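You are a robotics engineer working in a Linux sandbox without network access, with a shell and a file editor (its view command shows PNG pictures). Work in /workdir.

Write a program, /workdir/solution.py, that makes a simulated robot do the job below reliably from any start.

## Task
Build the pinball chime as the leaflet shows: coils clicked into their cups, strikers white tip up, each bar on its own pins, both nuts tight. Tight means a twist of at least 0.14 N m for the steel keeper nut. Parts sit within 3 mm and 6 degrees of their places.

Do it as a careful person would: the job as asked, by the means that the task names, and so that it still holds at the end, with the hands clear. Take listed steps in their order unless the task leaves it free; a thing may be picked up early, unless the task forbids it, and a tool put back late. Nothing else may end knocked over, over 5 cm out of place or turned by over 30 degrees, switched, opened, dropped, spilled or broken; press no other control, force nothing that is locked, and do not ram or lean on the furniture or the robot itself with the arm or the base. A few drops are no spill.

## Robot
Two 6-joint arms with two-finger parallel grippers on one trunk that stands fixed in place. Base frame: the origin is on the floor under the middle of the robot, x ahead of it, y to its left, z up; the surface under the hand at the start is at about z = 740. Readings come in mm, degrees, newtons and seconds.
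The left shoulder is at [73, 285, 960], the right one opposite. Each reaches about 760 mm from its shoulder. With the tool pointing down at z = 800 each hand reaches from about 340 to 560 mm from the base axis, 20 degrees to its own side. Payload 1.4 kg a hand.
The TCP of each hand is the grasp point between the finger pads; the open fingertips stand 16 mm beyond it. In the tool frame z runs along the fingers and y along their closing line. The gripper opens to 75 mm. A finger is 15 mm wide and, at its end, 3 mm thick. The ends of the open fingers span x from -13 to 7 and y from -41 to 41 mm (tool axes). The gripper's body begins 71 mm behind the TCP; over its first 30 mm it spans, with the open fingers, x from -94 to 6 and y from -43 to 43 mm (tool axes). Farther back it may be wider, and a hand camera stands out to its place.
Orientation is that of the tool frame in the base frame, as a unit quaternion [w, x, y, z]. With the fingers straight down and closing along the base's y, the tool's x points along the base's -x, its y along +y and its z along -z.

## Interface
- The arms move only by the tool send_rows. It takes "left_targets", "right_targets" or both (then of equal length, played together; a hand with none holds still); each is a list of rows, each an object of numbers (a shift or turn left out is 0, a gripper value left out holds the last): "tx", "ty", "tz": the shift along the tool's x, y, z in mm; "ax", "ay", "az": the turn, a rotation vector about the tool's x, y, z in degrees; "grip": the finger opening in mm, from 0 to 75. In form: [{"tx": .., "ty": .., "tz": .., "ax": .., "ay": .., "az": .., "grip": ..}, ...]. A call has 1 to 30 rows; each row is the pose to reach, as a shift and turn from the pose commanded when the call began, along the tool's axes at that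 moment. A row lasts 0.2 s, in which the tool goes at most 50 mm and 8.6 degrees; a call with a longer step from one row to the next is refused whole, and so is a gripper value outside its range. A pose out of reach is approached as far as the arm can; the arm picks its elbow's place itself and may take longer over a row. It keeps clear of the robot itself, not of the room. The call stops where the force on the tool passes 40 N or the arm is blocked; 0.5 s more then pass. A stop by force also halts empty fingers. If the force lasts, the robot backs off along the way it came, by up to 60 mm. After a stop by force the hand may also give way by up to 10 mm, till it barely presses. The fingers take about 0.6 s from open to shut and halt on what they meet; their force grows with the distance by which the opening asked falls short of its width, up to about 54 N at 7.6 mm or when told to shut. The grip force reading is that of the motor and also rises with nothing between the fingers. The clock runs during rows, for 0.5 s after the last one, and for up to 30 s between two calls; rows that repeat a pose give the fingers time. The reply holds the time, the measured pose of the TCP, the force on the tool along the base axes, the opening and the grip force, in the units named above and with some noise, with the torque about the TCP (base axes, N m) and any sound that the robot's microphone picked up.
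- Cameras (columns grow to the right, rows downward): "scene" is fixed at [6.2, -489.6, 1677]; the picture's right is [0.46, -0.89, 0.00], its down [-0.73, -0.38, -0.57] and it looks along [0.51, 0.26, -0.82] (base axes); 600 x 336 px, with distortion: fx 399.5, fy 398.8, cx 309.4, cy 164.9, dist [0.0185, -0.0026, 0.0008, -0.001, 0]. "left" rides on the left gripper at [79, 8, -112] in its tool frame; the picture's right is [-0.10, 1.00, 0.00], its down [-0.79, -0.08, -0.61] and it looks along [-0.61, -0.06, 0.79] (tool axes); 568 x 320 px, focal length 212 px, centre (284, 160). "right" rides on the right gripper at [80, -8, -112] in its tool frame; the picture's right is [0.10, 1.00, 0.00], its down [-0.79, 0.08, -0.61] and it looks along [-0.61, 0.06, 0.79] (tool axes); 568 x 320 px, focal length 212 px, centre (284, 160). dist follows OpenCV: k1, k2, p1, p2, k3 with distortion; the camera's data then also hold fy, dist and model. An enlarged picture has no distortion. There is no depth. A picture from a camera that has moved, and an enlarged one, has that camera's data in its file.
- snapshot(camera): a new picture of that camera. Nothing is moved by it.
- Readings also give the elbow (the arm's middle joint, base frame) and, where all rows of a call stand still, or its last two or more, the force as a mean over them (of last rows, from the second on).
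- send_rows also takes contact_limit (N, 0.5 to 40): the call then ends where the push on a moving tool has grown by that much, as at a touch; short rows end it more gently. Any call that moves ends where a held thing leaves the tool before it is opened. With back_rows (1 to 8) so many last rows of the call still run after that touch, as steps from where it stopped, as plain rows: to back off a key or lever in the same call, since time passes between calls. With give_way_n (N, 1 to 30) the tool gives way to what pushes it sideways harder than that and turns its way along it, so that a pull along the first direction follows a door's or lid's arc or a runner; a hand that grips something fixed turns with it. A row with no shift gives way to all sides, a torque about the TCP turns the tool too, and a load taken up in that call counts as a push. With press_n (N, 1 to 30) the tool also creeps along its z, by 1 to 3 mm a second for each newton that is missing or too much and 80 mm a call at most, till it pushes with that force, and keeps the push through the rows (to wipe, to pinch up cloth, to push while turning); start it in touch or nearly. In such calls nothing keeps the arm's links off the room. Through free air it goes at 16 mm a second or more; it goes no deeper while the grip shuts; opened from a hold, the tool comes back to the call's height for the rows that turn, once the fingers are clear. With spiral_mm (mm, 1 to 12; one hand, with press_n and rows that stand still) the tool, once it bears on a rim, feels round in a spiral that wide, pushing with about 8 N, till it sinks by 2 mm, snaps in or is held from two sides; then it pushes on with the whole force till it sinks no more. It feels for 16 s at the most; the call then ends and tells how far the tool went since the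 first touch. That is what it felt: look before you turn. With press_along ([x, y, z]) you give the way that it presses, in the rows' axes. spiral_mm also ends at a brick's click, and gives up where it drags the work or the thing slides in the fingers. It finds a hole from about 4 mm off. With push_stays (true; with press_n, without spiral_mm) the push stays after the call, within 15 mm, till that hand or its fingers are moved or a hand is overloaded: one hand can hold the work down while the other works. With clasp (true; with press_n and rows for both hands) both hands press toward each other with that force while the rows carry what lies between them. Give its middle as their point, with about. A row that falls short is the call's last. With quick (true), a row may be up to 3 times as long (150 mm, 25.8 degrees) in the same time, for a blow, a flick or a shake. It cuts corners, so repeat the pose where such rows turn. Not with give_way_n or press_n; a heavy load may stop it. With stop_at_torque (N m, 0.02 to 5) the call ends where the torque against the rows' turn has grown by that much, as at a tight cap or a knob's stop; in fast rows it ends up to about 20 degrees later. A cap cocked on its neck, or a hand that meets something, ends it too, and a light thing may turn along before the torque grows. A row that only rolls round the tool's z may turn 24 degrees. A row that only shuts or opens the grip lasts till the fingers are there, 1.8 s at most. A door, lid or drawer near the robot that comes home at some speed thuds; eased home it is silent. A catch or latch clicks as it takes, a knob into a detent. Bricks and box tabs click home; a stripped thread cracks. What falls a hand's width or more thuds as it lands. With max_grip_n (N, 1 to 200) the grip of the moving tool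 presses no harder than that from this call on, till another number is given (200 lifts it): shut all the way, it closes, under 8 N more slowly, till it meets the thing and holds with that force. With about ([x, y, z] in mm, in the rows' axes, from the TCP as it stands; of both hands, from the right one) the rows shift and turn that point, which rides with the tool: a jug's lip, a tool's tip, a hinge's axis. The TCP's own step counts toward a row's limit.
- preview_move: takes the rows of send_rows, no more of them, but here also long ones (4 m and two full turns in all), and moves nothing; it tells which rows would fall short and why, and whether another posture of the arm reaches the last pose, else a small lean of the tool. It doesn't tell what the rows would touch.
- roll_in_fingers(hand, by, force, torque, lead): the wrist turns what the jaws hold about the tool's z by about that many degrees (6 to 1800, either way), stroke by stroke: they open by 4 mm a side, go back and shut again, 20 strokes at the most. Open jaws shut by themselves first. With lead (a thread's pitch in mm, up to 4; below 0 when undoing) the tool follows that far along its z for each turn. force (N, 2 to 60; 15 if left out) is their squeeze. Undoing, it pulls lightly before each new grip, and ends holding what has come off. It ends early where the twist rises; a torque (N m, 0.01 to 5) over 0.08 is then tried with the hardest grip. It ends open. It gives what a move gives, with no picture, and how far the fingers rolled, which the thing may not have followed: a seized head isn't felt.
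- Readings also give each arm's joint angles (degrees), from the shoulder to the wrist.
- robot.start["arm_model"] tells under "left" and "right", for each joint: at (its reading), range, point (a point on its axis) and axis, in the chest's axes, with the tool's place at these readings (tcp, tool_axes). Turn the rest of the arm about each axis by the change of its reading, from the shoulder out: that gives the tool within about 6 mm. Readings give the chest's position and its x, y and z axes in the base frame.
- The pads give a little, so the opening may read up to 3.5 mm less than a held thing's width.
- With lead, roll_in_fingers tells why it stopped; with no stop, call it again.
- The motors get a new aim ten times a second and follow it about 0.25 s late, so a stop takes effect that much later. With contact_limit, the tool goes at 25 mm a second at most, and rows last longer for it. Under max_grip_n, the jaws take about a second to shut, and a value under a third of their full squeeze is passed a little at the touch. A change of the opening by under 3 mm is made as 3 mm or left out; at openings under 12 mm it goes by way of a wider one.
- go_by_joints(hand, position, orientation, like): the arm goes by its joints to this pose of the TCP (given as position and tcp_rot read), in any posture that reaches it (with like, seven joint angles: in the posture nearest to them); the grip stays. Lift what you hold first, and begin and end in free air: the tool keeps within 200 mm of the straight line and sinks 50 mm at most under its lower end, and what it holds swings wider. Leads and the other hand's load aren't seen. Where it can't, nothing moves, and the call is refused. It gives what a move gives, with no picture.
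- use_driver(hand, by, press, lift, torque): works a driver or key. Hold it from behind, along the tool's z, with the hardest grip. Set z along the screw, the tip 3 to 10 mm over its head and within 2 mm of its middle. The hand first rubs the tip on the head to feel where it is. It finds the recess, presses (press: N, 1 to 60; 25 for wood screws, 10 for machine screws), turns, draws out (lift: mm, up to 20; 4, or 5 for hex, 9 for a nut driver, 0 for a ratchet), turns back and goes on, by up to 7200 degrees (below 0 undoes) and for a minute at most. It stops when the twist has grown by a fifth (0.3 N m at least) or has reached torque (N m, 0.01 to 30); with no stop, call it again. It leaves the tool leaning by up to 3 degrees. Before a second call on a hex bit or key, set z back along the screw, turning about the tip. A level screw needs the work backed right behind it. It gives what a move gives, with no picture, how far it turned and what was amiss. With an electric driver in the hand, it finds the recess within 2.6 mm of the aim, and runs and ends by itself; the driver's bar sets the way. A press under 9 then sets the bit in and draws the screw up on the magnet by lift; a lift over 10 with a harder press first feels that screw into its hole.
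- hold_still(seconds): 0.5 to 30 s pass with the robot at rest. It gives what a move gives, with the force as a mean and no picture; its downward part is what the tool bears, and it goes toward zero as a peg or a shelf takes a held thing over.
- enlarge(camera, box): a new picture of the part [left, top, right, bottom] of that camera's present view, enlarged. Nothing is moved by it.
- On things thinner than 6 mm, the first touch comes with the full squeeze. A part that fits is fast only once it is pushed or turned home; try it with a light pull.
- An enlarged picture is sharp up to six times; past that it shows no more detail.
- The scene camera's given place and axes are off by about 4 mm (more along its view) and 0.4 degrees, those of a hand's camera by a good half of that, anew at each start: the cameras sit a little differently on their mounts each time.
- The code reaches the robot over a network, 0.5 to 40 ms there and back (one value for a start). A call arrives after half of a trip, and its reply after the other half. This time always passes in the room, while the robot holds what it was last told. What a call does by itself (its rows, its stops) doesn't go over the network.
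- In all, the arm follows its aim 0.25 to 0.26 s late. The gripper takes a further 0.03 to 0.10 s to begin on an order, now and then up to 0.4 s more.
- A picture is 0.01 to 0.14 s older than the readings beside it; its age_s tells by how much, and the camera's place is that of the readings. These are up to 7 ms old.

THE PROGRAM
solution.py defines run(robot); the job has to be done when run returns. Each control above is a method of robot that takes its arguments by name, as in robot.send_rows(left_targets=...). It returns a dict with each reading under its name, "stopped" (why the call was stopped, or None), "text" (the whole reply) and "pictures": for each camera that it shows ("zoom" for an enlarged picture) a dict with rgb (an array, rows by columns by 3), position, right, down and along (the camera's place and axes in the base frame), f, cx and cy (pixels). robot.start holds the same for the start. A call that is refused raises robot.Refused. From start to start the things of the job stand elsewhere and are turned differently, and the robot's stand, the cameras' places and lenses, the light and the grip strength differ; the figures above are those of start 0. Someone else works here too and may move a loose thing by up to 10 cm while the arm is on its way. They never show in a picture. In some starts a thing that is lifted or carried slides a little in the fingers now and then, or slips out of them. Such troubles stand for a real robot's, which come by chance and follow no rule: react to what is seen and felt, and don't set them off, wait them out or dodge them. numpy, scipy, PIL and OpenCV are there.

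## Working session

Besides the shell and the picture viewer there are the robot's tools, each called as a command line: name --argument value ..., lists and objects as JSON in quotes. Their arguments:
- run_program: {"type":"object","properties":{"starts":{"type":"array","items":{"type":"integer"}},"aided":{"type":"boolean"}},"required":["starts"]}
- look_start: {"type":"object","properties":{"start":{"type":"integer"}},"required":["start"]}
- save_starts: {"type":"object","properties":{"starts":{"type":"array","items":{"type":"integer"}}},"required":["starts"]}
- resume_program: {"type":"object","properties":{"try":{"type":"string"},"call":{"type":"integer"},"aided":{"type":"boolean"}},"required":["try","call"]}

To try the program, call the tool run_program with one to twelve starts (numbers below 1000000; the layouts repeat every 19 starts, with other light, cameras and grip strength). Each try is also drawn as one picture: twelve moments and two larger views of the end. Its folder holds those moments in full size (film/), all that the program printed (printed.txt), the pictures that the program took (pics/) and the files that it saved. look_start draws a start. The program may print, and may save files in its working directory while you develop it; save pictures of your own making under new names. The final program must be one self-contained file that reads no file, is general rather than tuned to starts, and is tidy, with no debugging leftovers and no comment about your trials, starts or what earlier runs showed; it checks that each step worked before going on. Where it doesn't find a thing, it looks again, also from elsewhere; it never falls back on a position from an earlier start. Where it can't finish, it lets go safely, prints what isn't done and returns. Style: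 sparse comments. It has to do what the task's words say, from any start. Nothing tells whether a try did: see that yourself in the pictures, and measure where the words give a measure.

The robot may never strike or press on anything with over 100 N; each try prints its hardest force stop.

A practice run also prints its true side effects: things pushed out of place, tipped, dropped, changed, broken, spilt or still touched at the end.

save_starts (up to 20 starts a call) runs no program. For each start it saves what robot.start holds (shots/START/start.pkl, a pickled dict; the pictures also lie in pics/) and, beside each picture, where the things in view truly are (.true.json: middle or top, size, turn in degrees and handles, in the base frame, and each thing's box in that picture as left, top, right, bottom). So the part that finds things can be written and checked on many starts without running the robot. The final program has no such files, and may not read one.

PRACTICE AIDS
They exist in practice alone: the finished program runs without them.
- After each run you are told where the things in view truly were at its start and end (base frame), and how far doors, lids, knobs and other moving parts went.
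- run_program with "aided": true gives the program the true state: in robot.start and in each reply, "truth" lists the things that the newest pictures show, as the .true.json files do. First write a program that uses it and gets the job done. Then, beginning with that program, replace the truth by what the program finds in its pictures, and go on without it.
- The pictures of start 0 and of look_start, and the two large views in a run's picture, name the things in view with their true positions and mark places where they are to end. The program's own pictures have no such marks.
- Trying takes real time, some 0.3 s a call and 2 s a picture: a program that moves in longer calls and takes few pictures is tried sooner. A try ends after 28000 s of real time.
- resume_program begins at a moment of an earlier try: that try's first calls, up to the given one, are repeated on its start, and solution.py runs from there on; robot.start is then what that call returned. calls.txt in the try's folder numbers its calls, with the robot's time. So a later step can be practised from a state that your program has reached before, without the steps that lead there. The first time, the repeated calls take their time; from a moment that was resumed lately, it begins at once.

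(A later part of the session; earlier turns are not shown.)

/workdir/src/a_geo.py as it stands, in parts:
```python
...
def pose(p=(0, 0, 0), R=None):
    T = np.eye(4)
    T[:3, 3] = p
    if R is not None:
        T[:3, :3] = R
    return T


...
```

run_program --starts '[76,79,80,82,83,84,85,87,88,89,90,91]' --aided true

```text
start 76: the program crashed; ended at 33 s after 34 calls; force stops 0; side effects: none; picture: runs/028_start76/film.png
truly, at the start (base frame, mm): chime frame middle [532.0, -278.0, 784.0], turned -123.0 degrees; chime striker middle [443.0, -456.0, 773.0], turned -118.0 degrees; long chime bar middle [678.0, -70.0, 756.0], turned -124.0 degrees; chime striker middle [414.0, -511.0, 773.0], turned -118.0 degrees; medium chime bar middle [752.0, 39.0, 756.0], turned -124.0 degrees; chime striker middle [385.0, -565.0, 773.0], turned -118.0 degrees; short chime bar middle [715.0, -16.0, 756.0], turned -124.0 degrees; red keeper strip middle [503.0, -62.0, 756.0], turned -124.0 degrees; chime coil middle [504.0, -486.0, 781.0], turned -118.0 degrees; chime coil middle [474.0, -543.0, 781.0], turned -118.0 degrees; chime coil middle [444.0, -599.0, 781.0], turned -118.0 degrees; steel keeper nut middle [373.0, -449.0, 768.0], turned -118.0 degrees; steel keeper nut middle [340.0, -511.0, 768.0], turned -118.0 degrees; chime parts block middle [414.0, -511.0, 750.0], turned -118.0 degrees; keeper rest middle [503.0, -62.0, 747.0], turned -34.0 degrees
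truly, at the end (base frame, mm): chime frame middle [532.0, -278.0, 784.0], turned -123.0 degrees; chime striker middle [443.0, -456.0, 773.0], turned -118.0 degrees; long chime bar middle [678.0, -70.0, 756.0], turned -124.0 degrees; chime striker middle [414.0, -511.0, 773.0], turned -118.0 degrees; medium chime bar middle [752.0, 39.0, 756.0], turned -124.0 degrees; chime striker middle [385.0, -565.0, 773.0], turned -118.0 degrees; short chime bar middle [715.0, -16.0, 756.0], turned -124.0 degrees; red keeper strip middle [503.0, -62.0, 756.0], turned -124.0 degrees; chime coil middle [504.0, -486.0, 781.0], turned -118.0 degrees; chime coil middle [474.0, -543.0, 781.0], turned -118.0 degrees; chime coil middle [444.0, -599.0, 781.0], turned -118.0 degrees; steel keeper nut middle [373.0, -449.0, 768.0], turned -118.0 degrees; steel keeper nut middle [340.0, -511.0, 768.0], turned -118.0 degrees; keeper rest middle [503.0, -62.0, 747.0], turned -34.0 degrees; chime parts block middle [414.0, -511.0, 750.0], turned -118.0 degrees; chime bar rest middle [715.0, -16.0, 747.0], turned -124.0 degrees
Traceback (most recent call last):
  File "solution.py", line 1769, in run
    b=begin(robot,1)
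  File "solution.py", line 1724, in begin
    b=globals()['B']=Builder(Rec(robot,verbose));b.survey();checkpoint(b,'survey');return b
                                                 ~~~~~~~~^^
  File "solution.py", line 1162, in survey
    self.train(arm)
    ~~~~~~~~~~^^^^^
  File "solution.py", line 1130, in train
    self.travel(arm, self.viewpoint(arm, self.frame.T[:3, 3], height, swing), 75)
    ~~~~~~~~~~~^^^^^^^^^^^^^^^^^^^^^^^^^^^^^^^^^^^^^^^^^^^^^^^^^^^^^^^^^^^^^^^^^^
  File "solution.py", line 1105, in travel
    raise Failed("the way is blocked")
<run_path>.Failed: the way is blocked

start 79: the program ran to its end; ended at 204 s after 213 calls; force stops 0; side effects: none; picture: runs/028_start79/film.png
truly, at the start (base frame, mm): chime frame middle [502.0, 109.0, 784.0], turned -78.0 degrees; chime striker middle [530.0, -99.0, 773.0], turned -80.0 degrees; long chime bar middle [565.0, 353.0, 756.0], turned -69.0 degrees; chime striker middle [541.0, -160.0, 773.0], turned -80.0 degrees; medium chime bar middle [517.0, 476.0, 756.0], turned -69.0 degrees; chime striker middle [552.0, -221.0, 773.0], turned -80.0 degrees; short chime bar middle [541.0, 415.0, 756.0], turned -69.0 degrees; red keeper strip middle [343.0, 300.0, 756.0], turned -84.0 degrees; chime coil middle [596.0, -85.0, 781.0], turned -80.0 degrees; chime coil middle [608.0, -148.0, 781.0], turned -80.0 degrees; chime coil middle [620.0, -211.0, 781.0], turned -80.0 degrees; steel keeper nut middle [471.0, -138.0, 768.0], turned -80.0 degrees; steel keeper nut middle [484.0, -207.0, 768.0], turned -80.0 degrees; keeper rest middle [343.0, 300.0, 747.0], turned 6.0 degrees; chime bar rest middle [541.0, 415.0, 747.0], turned -69.0 degrees; chime parts block middle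 [541.0, -160.0, 750.0], turned -80.0 degrees
truly, at the end (base frame, mm): chime frame middle [502.0, 109.0, 784.0], turned -78.0 degrees; chime striker middle [530.0, -99.0, 773.0], turned -80.0 degrees; long chime bar middle [565.0, 353.0, 756.0], turned -69.0 degrees; chime striker middle [541.0, -160.0, 773.0], turned -80.0 degrees; medium chime bar middle [517.0, 476.0, 756.0], turned -69.0 degrees; chime striker middle [552.0, -221.0, 773.0], turned -80.0 degrees; short chime bar middle [541.0, 415.0, 756.0], turned -69.0 degrees; red keeper strip middle [343.0, 300.0, 756.0], turned -84.0 degrees; chime coil middle [358.0, 69.0, 756.0], turned 21.0 degrees; chime coil middle [608.0, -148.0, 781.0], turned -80.0 degrees; chime coil middle [620.0, -211.0, 781.0], turned -80.0 degrees; steel keeper nut middle [471.0, -138.0, 768.0], turned -80.0 degrees; steel keeper nut middle [484.0, -207.0, 768.0], turned -80.0 degrees; keeper rest middle [343.0, 300.0, 747.0], turned 6.0 degrees; chime parts block middle [541.0, -160.0, 750.0], turned -80.0 degrees; chime bar rest middle [541.0, 415.0, 747.0], turned -69.0 degrees
Trying again: the coil was lost from sight.
 1144, in search
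    raise Hopeless(f"the {missing[0].name} was not found")
<run_path>.Hopeless: the coil was not found

start 80: the program ran to its end; ended at 1654 s after 1287 calls; force stops 0; side effects: none; picture: runs/028_start80/film.png
truly, at the start (base frame, mm): chime frame middle [502.0, 109.0, 784.0], turned -78.0 degrees; chime striker middle [590.0, -110.0, 773.0], turned -97.0 degrees; long chime bar middle [573.0, 357.0, 756.0], turned -54.0 degrees; chime striker middle [583.0, -171.0, 773.0], turned -97.0 degrees; medium chime bar middle [495.0, 464.0, 756.0], turned -54.0 degrees; chime striker middle [575.0, -233.0, 773.0], turned -97.0 degrees; short chime bar middle [534.0, 410.0, 756.0], turned -54.0 degrees; red keeper strip middle [340.0, 301.0, 756.0], turned -73.0 degrees; chime coil middle [658.0, -116.0, 781.0], turned -97.0 degrees; chime coil middle [650.0, -180.0, 781.0], turned -97.0 degrees; chime coil middle [643.0, -243.0, 781.0], turned -97.0 degrees; steel keeper nut middle [522.0, -129.0, 768.0], turned -97.0 degrees; steel keeper nut middle [514.0, -198.0, 768.0], turned -97.0 degrees; keeper rest middle [340.0, 301.0, 747.0], turned 17.0 degrees; chime bar rest middle [534.0, 410.0, 747.0], turned -54.0 degrees
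truly, at the end (base frame, mm): chime frame middle [501.0, 109.0, 784.0], turned -79.0 degrees; chime striker middle [483.0, 163.0, 774.0], turned -94.0 degrees; long chime bar middle [484.0, 162.0, 808.0], turned -78.0 degrees; medium chime bar middle [500.0, 109.0, 808.0], turned -78.0 degrees; short chime bar middle [516.0, 55.0, 808.0], turned -78.0 degrees; red keeper strip middle [540.0, 117.0, 815.0], turned -79.0 degrees; chime coil middle [516.0, 55.0, 766.0], turned -108.0 degrees; chime coil middle [500.0, 109.0, 766.0], turned -3.0 degrees; chime coil middle [483.0, 163.0, 766.0], turned -31.0 degrees; steel keeper nut middle [521.0, 215.0, 824.0], turned -108.0 degrees; steel keeper nut middle [560.0, 19.0, 824.0], turned -124.0 degrees; keeper rest middle [340.0, 301.0, 747.0], turned 17.0 degrees; chime bar rest middle [534.0, 410.0, 747.0], turned -54.0 degrees; chime parts block middle [583.0, -171.0, 750.0], turned -97.0 degrees
left nut: tightened with 0.25 N m
right nut: tightened with 0.21 N m
DONE

start 82: the program ran to its end; ended at 1647 s after 1353 calls; force stops 5, the hardest at 40 N; side effects: none; picture: runs/028_start82/film.png
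truly, at the start (base frame, mm): chime frame middle [493.0, 93.0, 784.0], turned -83.0 degrees; chime striker middle [547.0, -97.0, 773.0], turned -81.0 degrees; long chime bar middle [568.0, 355.0, 756.0], turned -55.0 degrees; chime striker middle [557.0, -158.0, 773.0], turned -81.0 degrees; medium chime bar middle [492.0, 463.0, 756.0], turned -55.0 degrees; chime striker middle [566.0, -219.0, 773.0], turned -81.0 degrees; short chime bar middle [530.0, 409.0, 756.0], turned -55.0 degrees; red keeper strip middle [329.0, 250.0, 756.0], turned -81.0 degrees; chime coil middle [614.0, -84.0, 781.0], turned -81.0 degrees; chime coil middle [624.0, -148.0, 781.0], turned -81.0 degrees; chime coil middle [634.0, -211.0, 781.0], turned -81.0 degrees; steel keeper nut middle [487.0, -134.0, 768.0], turned -81.0 degrees; steel keeper nut middle [498.0, -203.0, 768.0], turned -81.0 degrees; keeper rest middle [329.0, 250.0, 747.0], turned 9.0 degrees; chime bar rest middle [530.0, 409.0, 747.0], turned -55.0 degrees
truly, at the end (base frame, mm): chime frame middle [493.0, 93.0, 784.0], turned -83.0 degrees; chime striker middle [479.0, 148.0, 774.0], turned -46.0 degrees; long chime bar middle [480.0, 148.0, 808.0], turned -83.0 degrees; medium chime bar middle [491.0, 94.0, 808.0], turned -83.0 degrees; short chime bar middle [503.0, 39.0, 808.0], turned -83.0 degrees; red keeper strip middle [533.0, 97.0, 815.0], turned -83.0 degrees; chime coil middle [491.0, 93.0, 766.0], turned -103.0 degrees; chime coil middle [479.0, 148.0, 766.0], turned 15.0 degrees; chime coil middle [503.0, 38.0, 766.0], turned -82.0 degrees; steel keeper nut middle [521.0, 197.0, 824.0], turned -85.0 degrees; steel keeper nut middle [544.0, -1.0, 824.0], turned -112.0 degrees; keeper rest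 middle [329.0, 250.0, 747.0], turned 9.0 degrees; chime bar rest middle [530.0, 409.0, 747.0], turned -55.0 degrees; chime parts block middle [557.0, -158.0, 750.0], turned -81.0 degrees
left nut: tightened with 0.23 N m
right nut: tightened with 0.24 N m
DONE

start 83: the program ran to its end; ended at 1644 s after 1287 calls; force stops 0; side effects: none; picture: runs/028_start83/film.png
truly, at the start (base frame, mm): chime frame middle [495.0, 105.0, 784.0], turned -65.0 degrees; chime striker middle [545.0, -103.0, 773.0], turned -89.0 degrees; long chime bar middle [446.0, 328.0, 756.0], turned -100.0 degrees; chime striker middle [546.0, -165.0, 773.0], turned -89.0 degrees; medium chime bar middle [467.0, 458.0, 756.0], turned -100.0 degrees; chime striker middle [547.0, -227.0, 773.0], turned -89.0 degrees; short chime bar middle [456.0, 393.0, 756.0], turned -100.0 degrees; red keeper strip middle [332.0, 238.0, 756.0], turned -78.0 degrees; chime coil middle [613.0, -100.0, 781.0], turned -89.0 degrees; chime coil middle [614.0, -164.0, 781.0], turned -89.0 degrees; chime coil middle [615.0, -228.0, 781.0], turned -89.0 degrees; steel keeper nut middle [481.0, -131.0, 768.0], turned -89.0 degrees; steel keeper nut middle [482.0, -201.0, 768.0], turned -89.0 degrees; keeper rest middle [332.0, 238.0, 747.0], turned 12.0 degrees; chime bar rest middle [456.0, 393.0, 747.0], turned -100.0 degrees
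truly, at the end (base frame, mm): chime frame middle [495.0, 105.0, 784.0], turned -66.0 degrees; chime striker middle [466.0, 153.0, 774.0], turned -53.0 degrees; long chime bar middle [466.0, 153.0, 808.0], turned -66.0 degrees; medium chime bar middle [494.0, 104.0, 808.0], turned -66.0 degrees; short chime bar middle [521.0, 55.0, 808.0], turned -66.0 degrees; red keeper strip middle [531.0, 120.0, 815.0], turned -66.0 degrees; chime coil middle [494.0, 104.0, 766.0], turned -86.0 degrees; chime coil middle [522.0, 55.0, 766.0], turned -75.0 degrees; chime coil middle [466.0, 153.0, 766.0], turned 30.0 degrees; steel keeper nut middle [491.0, 212.0, 824.0], turned -85.0 degrees; steel keeper nut middle [572.0, 30.0, 824.0], turned -108.0 degrees; keeper rest middle [332.0, 238.0, 747.0], turned 12.0 degrees; chime bar rest middle [456.0, 393.0, 747.0], turned -100.0 degrees; chime parts block middle [546.0, -165.0, 750.0], turned -89.0 degrees
left nut: tightened with 0.28 N m
right nut: tightened with 0.23 N m
DONE

start 84: the program ran to its end; ended at 1679 s after 1331 calls; force stops 0; side effects: none; picture: runs/028_start84/film.png
truly, at the start (base frame, mm): chime frame middle [502.0, 103.0, 784.0], turned -80.0 degrees; chime striker middle [536.0, -98.0, 773.0], turned -85.0 degrees; long chime bar middle [446.0, 328.0, 756.0], turned -114.0 degrees; chime striker middle [542.0, -160.0, 773.0], turned -85.0 degrees; medium chime bar middle [499.0, 448.0, 756.0], turned -114.0 degrees; chime striker middle [548.0, -222.0, 773.0], turned -85.0 degrees; short chime bar middle [472.0, 388.0, 756.0], turned -114.0 degrees; red keeper strip middle [332.0, 238.0, 756.0], turned -78.0 degrees; chime coil middle [604.0, -90.0, 781.0], turned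 -85.0 degrees; chime coil middle [610.0, -154.0, 781.0], turned -85.0 degrees; chime coil middle [615.0, -218.0, 781.0], turned -85.0 degrees; steel keeper nut middle [474.0, -131.0, 768.0], turned -85.0 degrees; steel keeper nut middle [480.0, -201.0, 768.0], turned -85.0 degrees; keeper rest middle [332.0, 238.0, 747.0], turned 12.0 degrees; chime bar rest middle [472.0, 388.0, 747.0], turned -114.0 degrees
truly, at the end (base frame, mm): chime frame middle [502.0, 103.0, 784.0], turned -81.0 degrees; chime striker middle [486.0, 156.0, 774.0], turned -43.0 degrees; long chime bar middle [486.0, 157.0, 808.0], turned -80.0 degrees; medium chime bar middle [500.0, 103.0, 808.0], turned -80.0 degrees; short chime bar middle [515.0, 49.0, 808.0], turned -81.0 degrees; red keeper strip middle [541.0, 110.0, 815.0], turned -81.0 degrees; chime coil middle [515.0, 48.0, 766.0], turned -99.0 degrees; chime coil middle [486.0, 157.0, 766.0], turned -22.0 degrees; chime coil middle [500.0, 102.0, 766.0], turned -2.0 degrees; steel keeper nut middle [525.0, 208.0, 824.0], turned -85.0 degrees; steel keeper nut middle [558.0, 10.0, 824.0], turned -102.0 degrees; keeper rest middle [332.0, 238.0, 747.0], turned 12.0 degrees; chime bar rest middle [472.0, 388.0, 747.0], turned -114.0 degrees; chime parts block middle [542.0, -160.0, 750.0], turned -85.0 degrees
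left nut: tightened with 0.26 N m
right nut: tightened with 0.17 N m
DONE

start 85: the program ran to its end; ended at 1432 s after 1159 calls; force stops 2, the hardest at 40 N; side effects: none; picture: runs/028_start85/film.png
truly, at the start (base frame, mm): chime frame middle [466.0, 74.0, 784.0], turned -78.0 degrees; chime striker middle [540.0, -127.0, 773.0], turned -99.0 degrees; long chime bar middle [512.0, 331.0, 756.0], turned -66.0 degrees; chime striker middle [530.0, -188.0, 773.0], turned -99.0 degrees; medium chime bar middle [458.0, 452.0, 756.0], turned -66.0 degrees; chime striker middle [520.0, -249.0, 773.0], turned -99.0 degrees; short chime bar middle [485.0, 391.0, 756.0], turned -66.0 degrees; red keeper strip middle [292.0, 229.0, 756.0], turned -88.0 degrees; chime coil middle [608.0, -136.0, 781.0], turned -99.0 degrees; chime coil middle [597.0, -199.0, 781.0], turned -99.0 degrees; chime coil middle [587.0, -263.0, 781.0], turned -99.0 degrees; steel keeper nut middle [472.0, -143.0, 768.0], turned -99.0 degrees; steel keeper nut middle [460.0, -212.0, 768.0], turned -99.0 degrees; keeper rest middle [292.0, 229.0, 747.0], turned 2.0 degrees; chime bar rest middle [485.0, 391.0, 747.0], turned -66.0 degrees; chime parts block middle [530.0, -188.0, 750.0], turned -99.0 degrees
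truly, at the end (base frame, mm): chime frame middle [466.0, 74.0, 784.0], turned -78.0 degrees; chime striker middle [448.0, 127.0, 774.0], turned -82.0 degrees; long chime bar middle [448.0, 127.0, 808.0], turned -78.0 degrees; medium chime bar middle [465.0, 73.0, 808.0], turned -79.0 degrees; short chime bar middle [482.0, 20.0, 808.0], turned -78.0 degrees; red keeper strip middle [505.0, 83.0, 815.0], turned -78.0 degrees; chime coil middle [448.0, 127.0, 766.0], turned -88.0 degrees; chime coil middle [465.0, 74.0, 766.0], turned -67.0 degrees; chime coil middle [482.0, 20.0, 766.0], turned -95.0 degrees; steel keeper nut middle [485.0, 180.0, 824.0], turned -103.0 degrees; steel keeper nut middle [526.0, -16.0, 824.0], turned -123.0 degrees; keeper rest middle [291.0, 229.0, 747.0], turned 2.0 degrees; chime bar rest middle [485.0, 391.0, 747.0], turned -66.0 degrees; chime parts block middle [530.0, -188.0, 750.0], turned -99.0 degrees
left nut: tightened with 0.29 N m
right nut: tightened with 0.25 N m
DONE

start 87: the program ran to its end; ended at 1639 s after 1322 calls; force stops 0; side effects: none; picture: runs/028_start87/film.png
truly, at the start (base frame, mm): chime frame middle [502.0, 109.0, 784.0], turned -78.0 degrees; chime striker middle [572.0, -87.0, 773.0], turned -89.0 degrees; long chime bar middle [459.0, 327.0, 756.0], turned -100.0 degrees; chime striker middle [574.0, -149.0, 773.0], turned -89.0 degrees; medium chime bar middle [481.0, 457.0, 756.0], turned -100.0 degrees; chime striker middle [575.0, -211.0, 773.0], turned -89.0 degrees; short chime bar middle [470.0, 392.0, 756.0], turned -100.0 degrees; red keeper strip middle [332.0, 238.0, 756.0], turned -78.0 degrees; chime coil middle [640.0, -84.0, 781.0], turned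 -89.0 degrees; chime coil middle [642.0, -148.0, 781.0], turned -89.0 degrees; chime coil middle [643.0, -212.0, 781.0], turned -89.0 degrees; steel keeper nut middle [508.0, -116.0, 768.0], turned -89.0 degrees; steel keeper nut middle [510.0, -186.0, 768.0], turned -89.0 degrees; keeper rest middle [332.0, 238.0, 747.0], turned 12.0 degrees; chime bar rest middle [470.0, 392.0, 747.0], turned -100.0 degrees
truly, at the end (base frame, mm): chime frame middle [501.0, 109.0, 784.0], turned -79.0 degrees; chime striker middle [483.0, 163.0, 774.0], turned -54.0 degrees; long chime bar middle [483.0, 162.0, 808.0], turned -79.0 degrees; medium chime bar middle [500.0, 108.0, 808.0], turned -79.0 degrees; short chime bar middle [516.0, 54.0, 808.0], turned -78.0 degrees; red keeper strip middle [540.0, 116.0, 815.0], turned -79.0 degrees; chime coil middle [516.0, 55.0, 766.0], turned -143.0 degrees; chime coil middle [499.0, 108.0, 766.0], turned -11.0 degrees; chime coil middle [483.0, 162.0, 766.0], turned -20.0 degrees; steel keeper nut middle [520.0, 215.0, 824.0], turned -115.0 degrees; steel keeper nut middle [560.0, 19.0, 824.0], turned -115.0 degrees; keeper rest middle [332.0, 238.0, 747.0], turned 12.0 degrees; chime bar rest middle [470.0, 392.0, 747.0], turned -100.0 degrees; chime parts block middle [574.0, -149.0, 750.0], turned -89.0 degrees
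Trying again: the coil was lost from sight.
left nut: tightened with 0.24 N m
right nut: tightened with 0.22 N m
DONE

start 88: the program ran to its end; ended at 1397 s after 1145 calls; force stops 6, the hardest at 40 N; side effects: none; picture: runs/028_start88/film.png
truly, at the start (base frame, mm): chime frame middle [466.0, 74.0, 784.0], turned -78.0 degrees; chime striker middle [513.0, -151.0, 773.0], turned -104.0 degrees; long chime bar middle [507.0, 303.0, 756.0], turned -59.0 degrees; chime striker middle [498.0, -211.0, 773.0], turned -104.0 degrees; medium chime bar middle [438.0, 416.0, 756.0], turned -59.0 degrees; chime striker middle [483.0, -271.0, 773.0], turned -104.0 degrees; short chime bar middle [472.0, 360.0, 756.0], turned -59.0 degrees; red keeper strip middle [292.0, 232.0, 756.0], turned -83.0 degrees; chime coil middle [579.0, -166.0, 781.0], turned -104.0 degrees; chime coil middle [564.0, -228.0, 781.0], turned -104.0 degrees; chime coil middle [548.0, -290.0, 781.0], turned -104.0 degrees; steel keeper nut middle [443.0, -161.0, 768.0], turned -104.0 degrees; steel keeper nut middle [426.0, -229.0, 768.0], turned -104.0 degrees; keeper rest middle [292.0, 232.0, 747.0], turned 7.0 degrees; chime bar rest middle [472.0, 360.0, 747.0], turned -59.0 degrees; chime parts block middle [498.0, -211.0, 750.0], turned -104.0 degrees
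truly, at the end (base frame, mm): chime frame middle [467.0, 73.0, 784.0], turned -78.0 degrees; chime striker middle [449.0, 126.0, 774.0], turned -83.0 degrees; long chime bar middle [448.0, 127.0, 808.0], turned -78.0 degrees; chime striker middle [466.0, 73.0, 774.0], turned -72.0 degrees; medium chime bar middle [465.0, 73.0, 808.0], turned -78.0 degrees; short chime bar middle [482.0, 19.0, 808.0], turned -78.0 degrees; red keeper strip middle [506.0, 82.0, 815.0], turned -78.0 degrees; chime coil middle [449.0, 126.0, 766.0], turned -90.0 degrees; chime coil middle [466.0, 73.0, 766.0], turned -88.0 degrees; chime coil middle [483.0, 19.0, 766.0], turned -96.0 degrees; steel keeper nut middle [485.0, 179.0, 824.0], turned -97.0 degrees; steel keeper nut middle [527.0, -17.0, 824.0], turned -109.0 degrees; keeper rest middle [292.0, 232.0, 747.0], turned 7.0 degrees; chime bar rest middle [472.0, 359.0, 747.0], turned -59.0 degrees; chime parts block middle [498.0, -211.0, 750.0], turned -104.0 degrees
left nut: tightened with 0.22 N m
Trying again: the way is blocked.
right nut: tightened with 0.21 N m
DONE

start 89: the program ran to its end; ended at 177 s after 204 calls; force stops 0; side effects: none; picture: runs/028_start89/film.png
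truly, at the start (base frame, mm): chime frame middle [481.0, 88.0, 784.0], turned -85.0 degrees; chime striker middle [524.0, -99.0, 773.0], turned -78.0 degrees; long chime bar middle [481.0, 347.0, 756.0], turned -96.0 degrees; chime striker middle [536.0, -159.0, 773.0], turned -78.0 degrees; medium chime bar middle [495.0, 478.0, 756.0], turned -96.0 degrees; chime striker middle [549.0, -220.0, 773.0], turned -78.0 degrees; short chime bar middle [488.0, 412.0, 756.0], turned -96.0 degrees; red keeper strip middle [332.0, 238.0, 756.0], turned -78.0 degrees; chime coil middle [590.0, -83.0, 781.0], turned -78.0 degrees; chime coil middle [603.0, -146.0, 781.0], turned -78.0 degrees; chime coil middle [616.0, -208.0, 781.0], turned -78.0 degrees; steel keeper nut middle [466.0, -138.0, 768.0], turned -78.0 degrees; steel keeper nut middle [480.0, -207.0, 768.0], turned -78.0 degrees; keeper rest middle [332.0, 238.0, 747.0], turned 12.0 degrees; chime bar rest middle [488.0, 412.0, 747.0], turned -96.0 degrees; chime parts block middle [536.0, -159.0, 750.0], turned -78.0 degrees
truly, at the end (base frame, mm): chime frame middle [481.0, 88.0, 784.0], turned -85.0 degrees; chime striker middle [524.0, -99.0, 773.0], turned -78.0 degrees; long chime bar middle [481.0, 347.0, 756.0], turned -96.0 degrees; chime striker middle [536.0, -159.0, 773.0], turned -78.0 degrees; medium chime bar middle [495.0, 478.0, 756.0], turned -96.0 degrees; chime striker middle [549.0, -220.0, 773.0], turned -78.0 degrees; short chime bar middle [488.0, 412.0, 756.0], turned -96.0 degrees; red keeper strip middle [331.0, 235.0, 756.0], turned -81.0 degrees; chime coil middle [349.0, 169.0, 779.0], turned -48.0 degrees; chime coil middle [616.0, -208.0, 781.0], turned -78.0 degrees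; steel keeper nut middle [466.0, -138.0, 768.0], turned -78.0 degrees; steel keeper nut middle [480.0, -207.0, 768.0], turned -78.0 degrees; keeper rest middle [332.0, 238.0, 747.0], turned 12.0 degrees; chime parts block middle [536.0, -159.0, 750.0], turned -78.0 degrees; chime bar rest middle [488.0, 412.0, 747.0], turned -96.0 degrees; chime leaflet middle [786.0, 169.0, 873.0], turned -75.0 degrees
Trying again: the coil was lost from sight.
 1144, in search
    raise Hopeless(f"the {missing[0].name} was not found")
<run_path>.Hopeless: the coil was not found

start 90: the program ran to its end; ended at 1591 s after 1228 calls; force stops 0; side effects: none; picture: runs/028_start90/film.png
truly, at the start (base frame, mm): chime frame middle [502.0, 109.0, 784.0], turned -78.0 degrees; chime striker middle [567.0, -89.0, 773.0], turned -90.0 degrees; long chime bar middle [501.0, 322.0, 756.0], turned -66.0 degrees; chime striker middle [568.0, -151.0, 773.0], turned -90.0 degrees; medium chime bar middle [447.0, 442.0, 756.0], turned -66.0 degrees; chime striker middle [568.0, -213.0, 773.0], turned -90.0 degrees; short chime bar middle [474.0, 382.0, 756.0], turned -66.0 degrees; red keeper strip middle [332.0, 238.0, 756.0], turned -78.0 degrees; chime coil middle [635.0, -86.0, 781.0], turned -90.0 degrees; chime coil middle [636.0, -150.0, 781.0], turned -90.0 degrees; chime coil middle [636.0, -214.0, 781.0], turned -90.0 degrees; steel keeper nut middle [503.0, -116.0, 768.0], turned -90.0 degrees; steel keeper nut middle [503.0, -186.0, 768.0], turned -90.0 degrees; keeper rest middle [332.0, 238.0, 747.0], turned 12.0 degrees; chime bar rest middle [474.0, 382.0, 747.0], turned -66.0 degrees
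truly, at the end (base frame, mm): chime frame middle [501.0, 109.0, 784.0], turned -78.0 degrees; chime striker middle [483.0, 163.0, 774.0], turned -115.0 degrees; long chime bar middle [483.0, 163.0, 808.0], turned -78.0 degrees; medium chime bar middle [499.0, 109.0, 808.0], turned -78.0 degrees; short chime bar middle [516.0, 55.0, 808.0], turned -78.0 degrees; red keeper strip middle [540.0, 118.0, 815.0], turned 102.0 degrees; chime coil middle [516.0, 55.0, 766.0], turned -93.0 degrees; chime coil middle [500.0, 109.0, 766.0], turned -11.0 degrees; chime coil middle [483.0, 163.0, 766.0], turned -20.0 degrees; steel keeper nut middle [520.0, 215.0, 824.0], turned -117.0 degrees; steel keeper nut middle [560.0, 19.0, 824.0], turned -109.0 degrees; keeper rest middle [332.0, 238.0, 747.0], turned 12.0 degrees; chime bar rest middle [474.0, 382.0, 747.0], turned -66.0 degrees; chime parts block middle [568.0, -151.0, 750.0], turned -90.0 degrees
left nut: tightened with 0.22 N m
right nut: tightened with 0.21 N m
DONE

start 91: the program ran to its end; ended at 1301 s after 1108 calls; force stops 0; side effects: none; picture: runs/028_start91/film.png
truly, at the start (base frame, mm): chime frame middle [483.0, 88.0, 784.0], turned -83.0 degrees; chime striker middle [524.0, -99.0, 773.0], turned -78.0 degrees; long chime bar middle [457.0, 332.0, 756.0], turned -91.0 degrees; chime striker middle [536.0, -159.0, 773.0], turned -78.0 degrees; medium chime bar middle [460.0, 464.0, 756.0], turned -91.0 degrees; chime striker middle [549.0, -220.0, 773.0], turned -78.0 degrees; short chime bar middle [458.0, 398.0, 756.0], turned -91.0 degrees; red keeper strip middle [332.0, 238.0, 756.0], turned -78.0 degrees; chime coil middle [590.0, -83.0, 781.0], turned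 -78.0 degrees; chime coil middle [603.0, -146.0, 781.0], turned -78.0 degrees; chime coil middle [616.0, -208.0, 781.0], turned -78.0 degrees; steel keeper nut middle [466.0, -138.0, 768.0], turned -78.0 degrees; steel keeper nut middle [480.0, -207.0, 768.0], turned -78.0 degrees; keeper rest middle [332.0, 238.0, 747.0], turned 12.0 degrees; chime bar rest middle [458.0, 398.0, 747.0], turned -91.0 degrees; chime parts block middle [536.0, -159.0, 750.0], turned -78.0 degrees
truly, at the end (base frame, mm): chime frame middle [482.0, 88.0, 784.0], turned -82.0 degrees; long chime bar middle [468.0, 143.0, 808.0], turned -82.0 degrees; medium chime bar middle [480.0, 88.0, 808.0], turned -82.0 degrees; chime striker middle [494.0, 33.0, 774.0], turned -60.0 degrees; short chime bar middle [492.0, 33.0, 808.0], turned -83.0 degrees; red keeper strip middle [520.0, 93.0, 815.0], turned -82.0 degrees; chime coil middle [467.0, 143.0, 766.0], turned -22.0 degrees; chime coil middle [480.0, 88.0, 766.0], turned -61.0 degrees; chime coil middle [493.0, 33.0, 766.0], turned -75.0 degrees; steel keeper nut middle [535.0, -6.0, 828.0], turned 100.0 degrees; chime parts block middle [536.0, -159.0, 750.0], turned -78.0 degrees; keeper rest middle [332.0, 238.0, 747.0], turned 12.0 degrees; chime bar rest middle [458.0, 398.0, 747.0], turned -91.0 degrees; chime leaflet middle [789.0, 188.0, 873.0], turned -80.0 degrees
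Trying again: the long bar was lost from sight.
left nut: tightened with 0.24 N m
Trying again: the nut was lost from sight.
line 1436, in plan_strokes
    raise Hopeless("no hand can turn the nut")
<run_path>.Hopeless: no hand can turn the nut
```

```bash
cd /workdir; cat > lg.sh <<'EOF'
#!/bin/sh
grep -v "sees \| load \|discover" /workdir/runs/$1*/log.txt | sed 's/ F \[.*//; s/  */ /g; s/send_rows . [0-9]*r \[[^]]*\]//; s/array//g; s/ M=\[[^]]*\]//; s/hand out of reach, approached as far as the arm can//; s/; the commanded pose.*//; s/{.send_rows.*//' | cut -c1-${2:-150}
EOF
for s in 76; do echo == $s; grep -v discover runs/028_start$s/log.txt | cut -c1-420 | tail -12; done; for s in 79 89; do echo == $s; ./lg.sh 028_start$s 230 | sed -n '/CHECKPOINT/,/Traceback/p' | grep -v OFFSET | head -30; done
```

```text
== 76
  #1 TRUTH chime coil [ 444. -599.  781.] -118.0 0
  #1 TRUTH steel keeper nut [ 340. -511.  768.] -118.0 0
  #18 r sees frame 0.85 n=800 d=None at [ 532.36 -268.05  740.28   -0.07    0.14 -120.92] err [ 0.48 -0.51  0.37 -0.78  1.55 -0.23]
   #21 wait
  #23 l sees frame 0.83 n=802 d=[14.05  3.98  9.52  0.16 -2.55 -0.52] at [ 535.69 -270.05  739.72   -0.08    0.08 -121.43] err [ 0.12  0.5   0.4   0.04  2.09 -1.05]
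   #26 wait
  #28 l sees frame 0.79 n=857 d=[-1.63 -0.21 -4.39 -0.87 -0.07 -0.05] at [ 536.41 -268.63  739.42   -0.23   -0.03 -122.8 ] err [-0.36  0.23  0.65  0.03  1.21 -2.84]
   #29 t=27.5 send_rows l 15r [ -76.8 -143.8   78.2  -45.4   -0.8  -55.2   75. ]  p=[381.4, -189.0, 896.6] F=[1.0, 0.8, 1.0] M=[0.0, 0.04, -0.04] w=75.0 gf=0.1  ['left hand out of reach, approached as far as the arm can: row 12 (row 12: the arm would meet the other arm; short by 11.0 mm and 5.0 degrees)']
   #31 t=30.5 send_rows l 6r [ 13.6 -31.1  -6.7  -5.3  -6.  -10.3  75. ]  p=[377.9, -189.9, 926.0] F=[-1.5, 3.4, 0.1] M=[-0.02, 0.0, -0.03] w=75.0 gf=0.1  ['left hand out of reach, approached as far as the arm can: row 2 (row 2: the arm would meet the other arm; short by 9.0 mm and 4.0 degrees)']
   #32 t=31.7 send_rows l 7r [-16.9  -0.5 -24.8   0.    0.    0. ]  p=[377.2, -188.7, 927.0] F=[1.5, 0.1, -0.7] M=[-0.01, 0.07, 0.08] w=75.0 gf=0.0  ["left hand out of reach, approached as far as the arm can: row 3 (row 3: the arm can't take that pose from this posture; short by 7.0 mm and 0.0 degrees)"]
   #33 t=32.4 send_rows l 5r [ -7.3 -28.6 -30.5  -4.8  -5.9  -9.9  75. ]  p=[377.0, -188.7, 927.0] F=[1.9, 0.2, -0.6] M=[0.01, 0.08, -0.01] w=75.0 gf=0.0  ['left hand out of reach, approached as far as the arm can: row 1 (row 1: the arm would meet the other arm; short by 6.0 mm and 2.0 degrees)']
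   #34 t=33.4 send_rows l 7r [-16.8  -0.5 -24.8   0.    0.    0. ]  p=[376.4, -188.3, 927.3] F=[1.6, -1.5, -1.3] M=[-0.01, 0.08, 0.01] w=75.0 gf=0.1  ["left hand out of reach, approached as far as the arm can: row 2 (row 2: the arm can't take that pose from this posture; short by 5.0 mm and 0.0 degrees)"]
== 79
CHECKPOINT 73 survey t 66.7 real 105 
#73 PLAN coil [606.21 -68.84 760.15] right merit 1.0 tilt 32 [-1.06 0. 28.7 ] VIA (([360., 120., 740.]), 12) 19.3 s
 #93 TRUTH chime coil [353. 101. 852.] -48.0 2
 #106 TRUTH chime coil [358. 110. 760.] -48.0 0
#107 PLAN coil [361.5 123.25 740. ] left merit 0.73 tilt 12 [-0.42 0. 28.96] None 2.8 s
 #127 t=152.4  p=[356.7, 98.2, 867.0] F=[0.3, 0.5, -2.3] w=0.0 gf=40.9 stopped in row 7 (left hand): the held thing left the tool
#127 PRINT Trying again: the coil was lost from sight.
 #128 TRUTH chime coil [358. 69. 756.] 21.0 90
 #130 wait
 #167 wait
 #177 wait
 #206 wait
Traceback (most recent call last):
== 89
CHECKPOINT 72 survey t 63.4 real 97 
#72 PLAN coil [ 602.15 -145.42 760.51] right merit 0.92 tilt 44 [-1.39 0. 28.44] VIA (([400., 260., 740.]), 26) 29.5 s
 #80 wait
 #85 wait
 #94 TRUTH chime coil [406. 241. 855.] -39.0 3
 #94 t=103.6  p=[403.2, 246.5, 872.1] F=[-4.3, -8.2, -1.4] w=30.9 gf=54.1 ['right : row 17 (row 17: the arm would meet the other arm; short by 3.0 mm and 0.0 degrees)']
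 #96 wait
 #99 t=106.4  p=[403.5, 246.5, 872.8] F=[-1.0, -2.9, -1.2] w=30.9 gf=54.1 ['right : row 1 (row 1: the arm would meet the other arm; short by 4.0 mm and 0.0 degrees)']
 #103 t=108.3  p=[403.5, 246.6, 872.8] F=[-1.4, -1.4, -0.5] w=30.9 gf=54.1 ['right : row 1 (row 1: the arm would meet the other arm; short by 4.0 mm and 0.0 degrees)']
 #104 t=109.4  p=[403.5, 246.6, 872.8] F=[-0.9, -1.6, -1.4] w=30.9 gf=54.2 ['right : row 3 (row 3: the arm would meet the other arm; short by 5.0 mm and 0.0 degrees)']
 #105 t=110.3  p=[403.5, 246.6, 872.8] F=[-1.3, -3.1, -1.3] w=30.9 gf=53.8 ['right : row 2 (row 2: the arm would meet the other arm; short by 3.0 mm and 0.0 degrees)']
 #106 t=111.2  p=[403.8, 246.5, 872.7] F=[-0.5, 0.2, -0.3] w=30.9 gf=54.4 ['right : row 2 (row 2: the arm would meet the other arm; short by 3.0 mm and 0.0 degrees)']
 #109 t=114.6  p=[403.7, 246.0, 863.3] F=[1.3, 0.1, -0.6] w=30.9 gf=54.1 ['right : row 3 (row 3: the arm would meet the other arm; short by 4.0 mm and 0.0 degrees)']
 #111 t=116.7  p=[402.9, 244.4, 854.6] F=[0.0, 1.9, -1.2] w=30.9 gf=54.1 ['right : row 2 (row 2: the arm would meet the other arm; short by 3.0 mm and 0.0 degrees)']
 #112 TRUTH chime coil [349. 169. 779.] -48.0 180
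#113 PLAN coil [400.11 239.97 740. ] left merit 0.73 tilt 12 [-0.42 0. 28.96] None 2.1 s
 #118 MISSED coil [(0.02, 120), (0.02, 120), (0.07, 123), (0.06, 120), (0.03, 120), (0.04, 120), (0.03, 120), (0.07, 123)]
 #121 MISSED coil [(0.02, 120), (0.02, 120), (0.07, 123), (0.05, 120), (0.02, 120), (0.04, 120), (0.02, 120), (0.02, 120)]
#121 PRINT Trying again: the coil was lost from sight.
 #133 wait
 #188 wait
Traceback (most recent call last):
```

```bash
cd /workdir && for s in 87 91; do echo == $s; ./lg.sh 028_start$s 230 | grep -B5 -A9 "PRINT Trying" | grep -v "OFFSET\|STRAY\|TWIST" | head -50; done; for s in 82 85 88; do echo == $s;  ./lg.sh 028_start$s 260 | grep  "stopped\|PRINT" | head; done
```

```text
== 87
CHECKPOINT 266 coil t 324.7 real 315 
#266 PLAN coil [643.5 -73.25 760.47] right merit 0.51 tilt 40 [-1.29 0. 28.53] None 1.0 s
 #273 TRUTH chime coil [ 581. -116. 781.] -81.0 0
 #276 MISSED coil [(0.09, 123), (0.06, 123), (0.11, 123), (0.11, 123), (0.11, 113), (0.11, 123), (0.09, 123), (0.1, 118)]
 #279 MISSED coil [(0.09, 123), (0.08, 123), (0.12, 123), (0.12, 123), (0.12, 123), (0.11, 113), (0.09, 123), (0.11, 118)]
#279 PRINT Trying again: the coil was lost from sight.
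#289 PLAN coil [ 584.52 -107.54 759.96] right merit 0.52 tilt 36 [-1.18 0. 28.62] None 0.9 s
 #304 wait
 #313 TRUTH chime coil [512. 48. 853.] -142.0 1
== 91
 #445 RESULT striker [-0.01 -0.07 0.93 -0.01 0.01 -0. ]
 #445 RESULT striker [-0.01 -0.07 0.93 -0.01 0.01 -0. ]
CHECKPOINT 445 striker t 502.0 real 466 
#445 PLAN long bar [449.78 331.86 755.78] left merit 0.95 tilt 0 [ 0. 0. 10.] None 0.3 s
 #464 t=526.4  p=[455.3, 333.4, 852.0] F=[-2.6, -0.8, -0.3] w=0.0 gf=11.1 stopped in row 7 (left hand): the held thing left the tool
#464 PRINT Trying again: the long bar was lost from sight.
#501 PLAN long bar [448.72 333.76 754.74] left merit 0.95 tilt 0 [ 0. 0. 10.] None 0.3 s
 #518 TRUTH long chime bar [454. 337. 756.] -91.0 0
 #524 TRUTH long chime bar [476. 141. 846.] -82.0 1
 #526 wait
 #537 wait
--
 #1097 wait
 #1105 MISSED nut [(0.0, 0), (0.0, 0), (0.0, 0), (0.0, 0), (0.0, 0), (0.0, 0), (0.0, 0), (0.0, 0)]
 #1108 MISSED nut [(0.0, 0), (0.0, 0), (0.0, 0), (0.0, 0), (0.0, 0), (0.0, 0), (0.0, 0), (0.0, 0)]
#1108 PRINT Trying again: the nut was lost from sight.
Traceback (most recent call last):
 File "solution.py", line 1783, in run
 b.build();b.retire();say('DONE',both=True)
 ~~~~~~~^^
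 File "solution.py", line 1596, in build
 print(f"{name}: tightened with {self.persist(lambda: self.screw(part)):.2f} N m")
 ~~~~~~~~~~~~^^^^^^^^^^^^^^^^^^^^^^^^^^
 File "solution.py", line 1662, in <lambda>
 setattr(cls,name,lambda *a,**k:f(old,*a,**k))
== 82
 #663 t=720.4  p=[565.4, 102.1, 835.5] F=[3.3, -2.1, -1.2] w=18.9 gf=37.9 stopped in row 5 (left hand): the force on the tool passed its limit at 40 N (the readings are from after the stop)
 #675 t=730.8  p=[557.2, 106.9, 829.8] F=[-17.0, 8.5, -2.8] w=18.9 gf=37.1 stopped in row 1 (left hand): the force on the tool passed its limit at 40 N (the readings are from after the stop)
 #693 t=745.9  p=[555.1, 107.4, 829.0] F=[-11.0, 3.9, -2.7] w=18.9 gf=37.8 stopped in row 1 (left hand): the force on the tool passed its limit at 40 N (the readings are from after the stop)
 #1017 t=1152.5  p=[521.9, 192.1, 846.2] F=[1.9, 0.4, 1.8] w=18.5 gf=50.7 stopped in row 3 (left hand): the torque grew by the amount asked
#1026 PRINT left nut: tightened with 0.23 N m
 #1334 t=1620.3  p=[540.8, -9.9, 843.8] F=[-4.1, -2.2, -0.6] w=18.3 gf=51.0 stopped in row 3 (right hand): the torque grew by the amount asked
#1351 PRINT right nut: tightened with 0.24 N m
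#1353 PRINT DONE
== 85
 #561 t=598.3  p=[508.9, -11.9, 863.7] F=[-25.3, 16.0, -1.3] w=31.4 gf=33.8 stopped in row 5 (left hand): the force on the tool passed its limit at 40 N (the readings are from after the stop)
 #880 t=1004.1  p=[486.2, 173.9, 845.1] F=[2.1, -0.2, 0.7] w=18.2 gf=55.7 stopped in row 4 (left hand): the torque grew by the amount asked
#889 PRINT left nut: tightened with 0.29 N m
 #1123 t=1382.7  p=[519.1, -16.9, 841.7] F=[0.6, -0.6, 0.6] w=18.5 gf=55.4 stopped in row 11 (right hand): the torque grew by the amount asked
#1157 PRINT right nut: tightened with 0.25 N m
#1159 PRINT DONE
== 88
 #863 t=965.4  p=[485.3, 175.0, 840.3] F=[1.6, 0.8, 1.0] w=18.5 gf=58.7 stopped in row 4 (left hand): the torque grew by the amount asked
#871 PRINT left nut: tightened with 0.22 N m
 #921 t=1030.4  p=[519.7, -11.4, 856.1] F=[-3.4, -1.4, -1.7] w=59.9 gf=0.0 stopped in row 7 (right hand): the force on the tool passed its limit at 40 N (the readings are from after the stop)
 #922 t=1031.7  p=[513.5, -13.6, 844.7] F=[2.6, 1.7, -0.6] w=59.9 gf=0.0 stopped in row 5 (right hand): the force on the tool passed its limit at 40 N (the readings are from after the stop)
 #923 t=1033.8  p=[523.5, -13.2, 855.0] F=[3.7, 2.6, -1.0] w=59.9 gf=0.0 stopped in row 8 (right hand): the force on the tool passed its limit at 40 N (the readings are from after the stop)
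 #924 t=1035.2  p=[519.0, -18.5, 835.3] F=[-3.8, -2.3, -3.5] w=59.9 gf=0.0 stopped in row 5 (right hand): the force on the tool passed its limit at 40 N (the readings are from after the stop)
 #925 t=1039.1  p=[548.6, -9.0, 919.2] F=[1.1, 0.8, -0.5] w=59.9 gf=0.0 stopped in row 17 (right hand): the force on the tool passed its limit at 40 N (the readings are from after the stop)
 #926 t=1040.3  p=[542.8, -11.9, 906.1] F=[3.9, 1.3, 0.6] w=59.9 gf=0.0 stopped in row 4 (right hand): the force on the tool passed its limit at 40 N (the readings are from after the stop)
#926 PRINT Trying again: the way is blocked.
 #1104 t=1339.8  p=[516.1, -10.8, 860.0] F=[0.4, 0.0, -0.8] w=18.1 gf=58.5 stopped in row 10 (right hand): the torque grew by the amount asked
```

```bash
cd /workdir && ./lg.sh 028_start82 200 | sed -n '/PLAN keeper/,/CHECKPOINT/p' | grep -v wait; ./lg.sh 028_start85 200 | grep -B8 -A6 "#561"| grep -v wait;  grep -A14 "STROKES right" runs/028_start88/log.txt | cut -c1-190; ./lg.sh 028_start91 200 | tail -42 | head -22
```

```text
#632 PLAN keeper strip [315.04 251.51 754.27] left merit 0.29 tilt 0 [-28. 0. 12.5] None 3.4 s
 #651 TRUTH red keeper strip [528. 100. 840.] -83.0 1
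 #655 OFFSET [-2.72 -4.82 25.14 -0.47 0.02 0.43]
 #662 OFFSET [13.96 21.48 39.62 6.57 -3.82 0.08]
 #663 t=720.4  p=[565.4, 102.1, 835.5] F=[3.3, -2.1, -1.2] w=18.9 gf=37.9 stopped in row 5 (left hand): the force on the tool passed its limit at 40 N (the readings are from after the stop)
 #668 OFFSET [14.66 23.15 -0.06 5.24 -1.8 -0. ]
 #674 OFFSET [12.51 20.26 4.69 4.72 -2.56 -0.19]
 #675 t=730.8  p=[557.2, 106.9, 829.8] F=[-17.0, 8.5, -2.8] w=18.9 gf=37.1 stopped in row 1 (left hand): the force on the tool passed its limit at 40 N (the readings are from after the stop)
 #680 OFFSET [11.4 19.18 -0.45 4.46 -1.1 -0.11]
 #686 OFFSET [14.9 19.32 5.1 4.38 -2.86 -0.52]
 #692 OFFSET [16.31 21.84 16.54 5.33 -3.43 -0.58]
 #693 t=745.9  p=[555.1, 107.4, 829.0] F=[-11.0, 3.9, -2.7] w=18.9 gf=37.8 stopped in row 1 (left hand): the force on the tool passed its limit at 40 N (the readings are from after the stop)
 #698 OFFSET [13.14 19.33 1.97 4.33 -1.88 -0.32]
 #703 OFFSET [12.46 19.18 0.39 4.21 -1.69 -0.39]
 #708 OFFSET [15.66 24.69 24.94 6. -3.64 -0.35]
 #714 OFFSET [12.76 20.38 4.31 4.16 -2.72 -0.29]
 #721 OFFSET [16.43 26.5 34. 6.89 -4.18 -0.35]
 #727 OFFSET [12.39 20.15 2.75 4.01 -2.65 -0.28]
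 #733 OFFSET [16.2 26.19 33.73 6.75 -4.14 -0.34]
 #741 OFFSET [11.98 19.48 0.4 3.17 -2.12 -0.27]
 #748 OFFSET [12.17 20.44 -0.5 3.39 -1.62 -0.2 ]
 #754 OFFSET [ 3.59 7.38 24.03 1.11 -0.34 -0.23]
 #759 OFFSET [ 0.84 2.86 22.84 0.36 0.52 -0.17]
 #765 OFFSET [ 0.52 1.64 20.34 0.24 0.75 -0.23]
 #770 OFFSET [-0.24 0.43 17.47 -0.2 1.07 -0.31]
 #775 OFFSET [ 1.06 0.19 16.96 -0.21 0.21 -0.05]
 #780 OFFSET [ 1.19 0.81 20.4 0.27 -0.06 0.06]
 #785 OFFSET [ 0.94 0.16 11.29 -0.17 0.35 0.06]
 #791 OFFSET [ 0.13 0.43 3.21 -0.22 0.2 -0.07]
 #793 TRUTH red keeper strip [534. 97. 815.] -83.0 0
 #797 RESULT keeper strip [ 1.6 0.25 -0.57 0.01 0.08 0.24]
 #797 RESULT keeper strip [ 1.6 0.25 -0.57 0.01 0.08 0.24]
CHECKPOINT 797 strip t 829.0 real 762 
 #532 TRUTH medium chime bar [465. 73. 808.] -79.0 0
 #537 RESULT medium bar [ 0.4 -0.39 1.46 -0.34 -0.05 -0.18]
 #537 RESULT medium bar [ 0.4 -0.39 1.46 -0.34 -0.05 -0.18]
CHECKPOINT 537 bar t 567.8 real 506 
#537 PLAN short bar [465.64 398. 755.34] left merit 0.92 tilt 4 [-0. -0.56 9.98] None 0.4 s
 #556 TRUTH short chime bar [474. 26. 839.] -78.0 1
 #560 OFFSET [-7.59 -6.29 31.75 0.1 0.3 0.57]
 #561 t=598.3  p=[508.9, -11.9, 863.7] F=[-25.3, 16.0, -1.3] w=31.4 gf=33.8 stopped in row 5 (left hand): the force on the tool passed its limit at 40 N (the readings are from after the stop)
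 #567 OFFSET [13.45 16.31 21.7 1.97 -4.4 0.3 ]
 #573 OFFSET [ 2.15 3.11 23.42 -0.52 -0.16 0.04]
 #578 OFFSET [ 1.91 2.19 20.75 -0.71 0.76 -0.16]
#920 STROKES right 42 140.0
   #921 t=1030.4 send_rows r 14r [-14.  -10.  -46.2 -29.4 -22.4 -51.2  60. ]  p=[519.7, -11.4, 856.1] F=[-3.4, -1.4, -1.7] M=[0.01, -0.04, 0.03] w=59.9 gf=0.0 stopped in row 7 (right hand): 
   #922 t=1031.7 send_rows r 7r [-11.9   4.1 -27.2   0.    0.    0. ]  p=[513.5, -13.6, 844.7] F=[2.6, 1.7, -0.6] M=[0.0, -0.06, 0.01] w=59.9 gf=0.0 stopped in row 5 (right hand): the force 
   #923 t=1033.8 send_rows r 18r [-42.7   0.3 -98.1 -10.4 -22.1 -35.5  60. ]  p=[523.5, -13.2, 855.0] F=[3.7, 2.6, -1.0] M=[0.0, -0.01, 0.04] w=59.9 gf=0.0 stopped in row 8 (right hand): the
   #924 t=1035.2 send_rows r 7r [-15.1   4.4 -25.6   0.    0.    0. ]  p=[519.0, -18.5, 835.3] F=[-3.8, -2.3, -3.5] M=[-0.01, -0.02, -0.02] w=59.9 gf=0.0 stopped in row 5 (right hand): the f
   #925 t=1039.1 send_rows r 24r [ -68.4   16.1 -128.3   -2.9  -16.5  -25.2   60. ]  p=[548.6, -9.0, 919.2] F=[1.1, 0.8, -0.5] M=[-0.04, -0.03, -0.04] w=59.9 gf=0.0 stopped in row 17 (right 
   #926 t=1040.3 send_rows r 7r [-20.6  -1.8 -21.7   0.    0.    0. ]  p=[542.8, -11.9, 906.1] F=[3.9, 1.3, 0.6] M=[-0.06, 0.0, 0.01] w=59.9 gf=0.0 stopped in row 4 (right hand): the force o
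#926 PRINT Trying again: the way is blocked.
#926 STROKES right 42 140.0
   #929 wait
  #931 r sees frame 0.78 n=1088 d=[ 2.4   5.51  2.12  0.44  0.41 -0.2 ] at [475.95  63.6  741.08   0.32   0.19 -79.83]
  #931 r sees nut 0.92 n=94 d=[-0.28 -0.55  0.33 -0.01  0.   -0.  ] at [533.05 -28.85 823.02   0.29  -0.18  41.45]
  #935 r sees frame 0.75 n=1084 d=[-1.42 -5.57 -3.43  0.47  0.21  0.08] at [470.23  64.15 738.42   0.64   0.06 -80.02]
  #935 r sees nut 0.87 n=99 d=[ 0.11  0.12 -0.07 -0.03 -0.01 -0.  ] at [526.62 -28.53 820.35   0.3   -0.52  41.26]
   #938 wait
  #940 r sees frame 0.71 n=1090 d=[-0.44 -1.   -0.55 -0.03 -0.03  0.03] at [469.7   64.47 738.64   0.5    0.04 -80.17]
  #940 r sees nut 0.92 n=101 d=[ 0.18  0.41 -0.18 -0.03  0.01 -0.  ] at [525.81 -27.78 820.48   0.2   -0.42  41.11]
  #944 r sees frame 0.71 n=1093 d=[ 0.07 -0.23 -0.3  -0.06 -0.12  0.03] at [469.83  64.38 738.93   0.34  -0.03 -80.25]
  #944 r sees nut 0.90 n=101 d=[ 0.06  0.06 -0.07 -0.    0.01 -0.  ] at [525.89 -27.64 820.9    0.06  -0.31  41.03]
  #948 r sees frame 0.72 n=1083 d=[-0.41 -0.04 -0.05 -0.01  0.03 -0.03] at [469.9   64.66 739.22   0.31  -0.   -80.36]
  #948 r sees nut 0.90 n=101 d=[-0.03 -0.   -0.03  0.   -0.01  0.  ] at [525.81 -27.47 821.13   0.07  -0.28  40.92]
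  #950 TWIST 0.021 [-0.1  0.   0.6] 18.1 58.8 [157.0]
  #954 r sees frame 0.75 n=383 d=[-1.99 -2.82  2.76 -0.3   0.23 -0.06] at [467.27  65.26 741.45   0.18   0.34 -80.54]
 #1088 STRAY [ 2.77 -0.7 2.09] z 3.32
 #1090 TWIST 0.011 [-0.5 -2. -0.7] 18.6 54.1 [-117.0]
 #1094 STRAY [-1.93 0.76 1.23] z 4.09
 #1097 wait
 #1099 STRAY [-4. 4. -0.93] z -56.12
 #1101 TWIST 0.045 [3.1 2.8 0.8] 18.5 53.9 []
 #1105 MISSED nut [(0.0, 0), (0.0, 0), (0.0, 0), (0.0, 0), (0.0, 0), (0.0, 0), (0.0, 0), (0.0, 0)]
 #1108 MISSED nut [(0.0, 0), (0.0, 0), (0.0, 0), (0.0, 0), (0.0, 0), (0.0, 0), (0.0, 0), (0.0, 0)]
#1108 PRINT Trying again: the nut was lost from sight.
Traceback (most recent call last):
 File "solution.py", line 1783, in run
 b.build();b.retire();say('DONE',both=True)
 ~~~~~~~^^
 File "solution.py", line 1596, in build
 print(f"{name}: tightened with {self.persist(lambda: self.screw(part)):.2f} N m")
 ~~~~~~~~~~~~^^^^^^^^^^^^^^^^^^^^^^^^^^
 File "solution.py", line 1662, in <lambda>
 setattr(cls,name,lambda *a,**k:f(old,*a,**k))
 ~^^^^^^^^^^^^
 File "solution.py", line 1761, in _
 r=old(s,action)
 File "solution.py", line 1580, in persist
```

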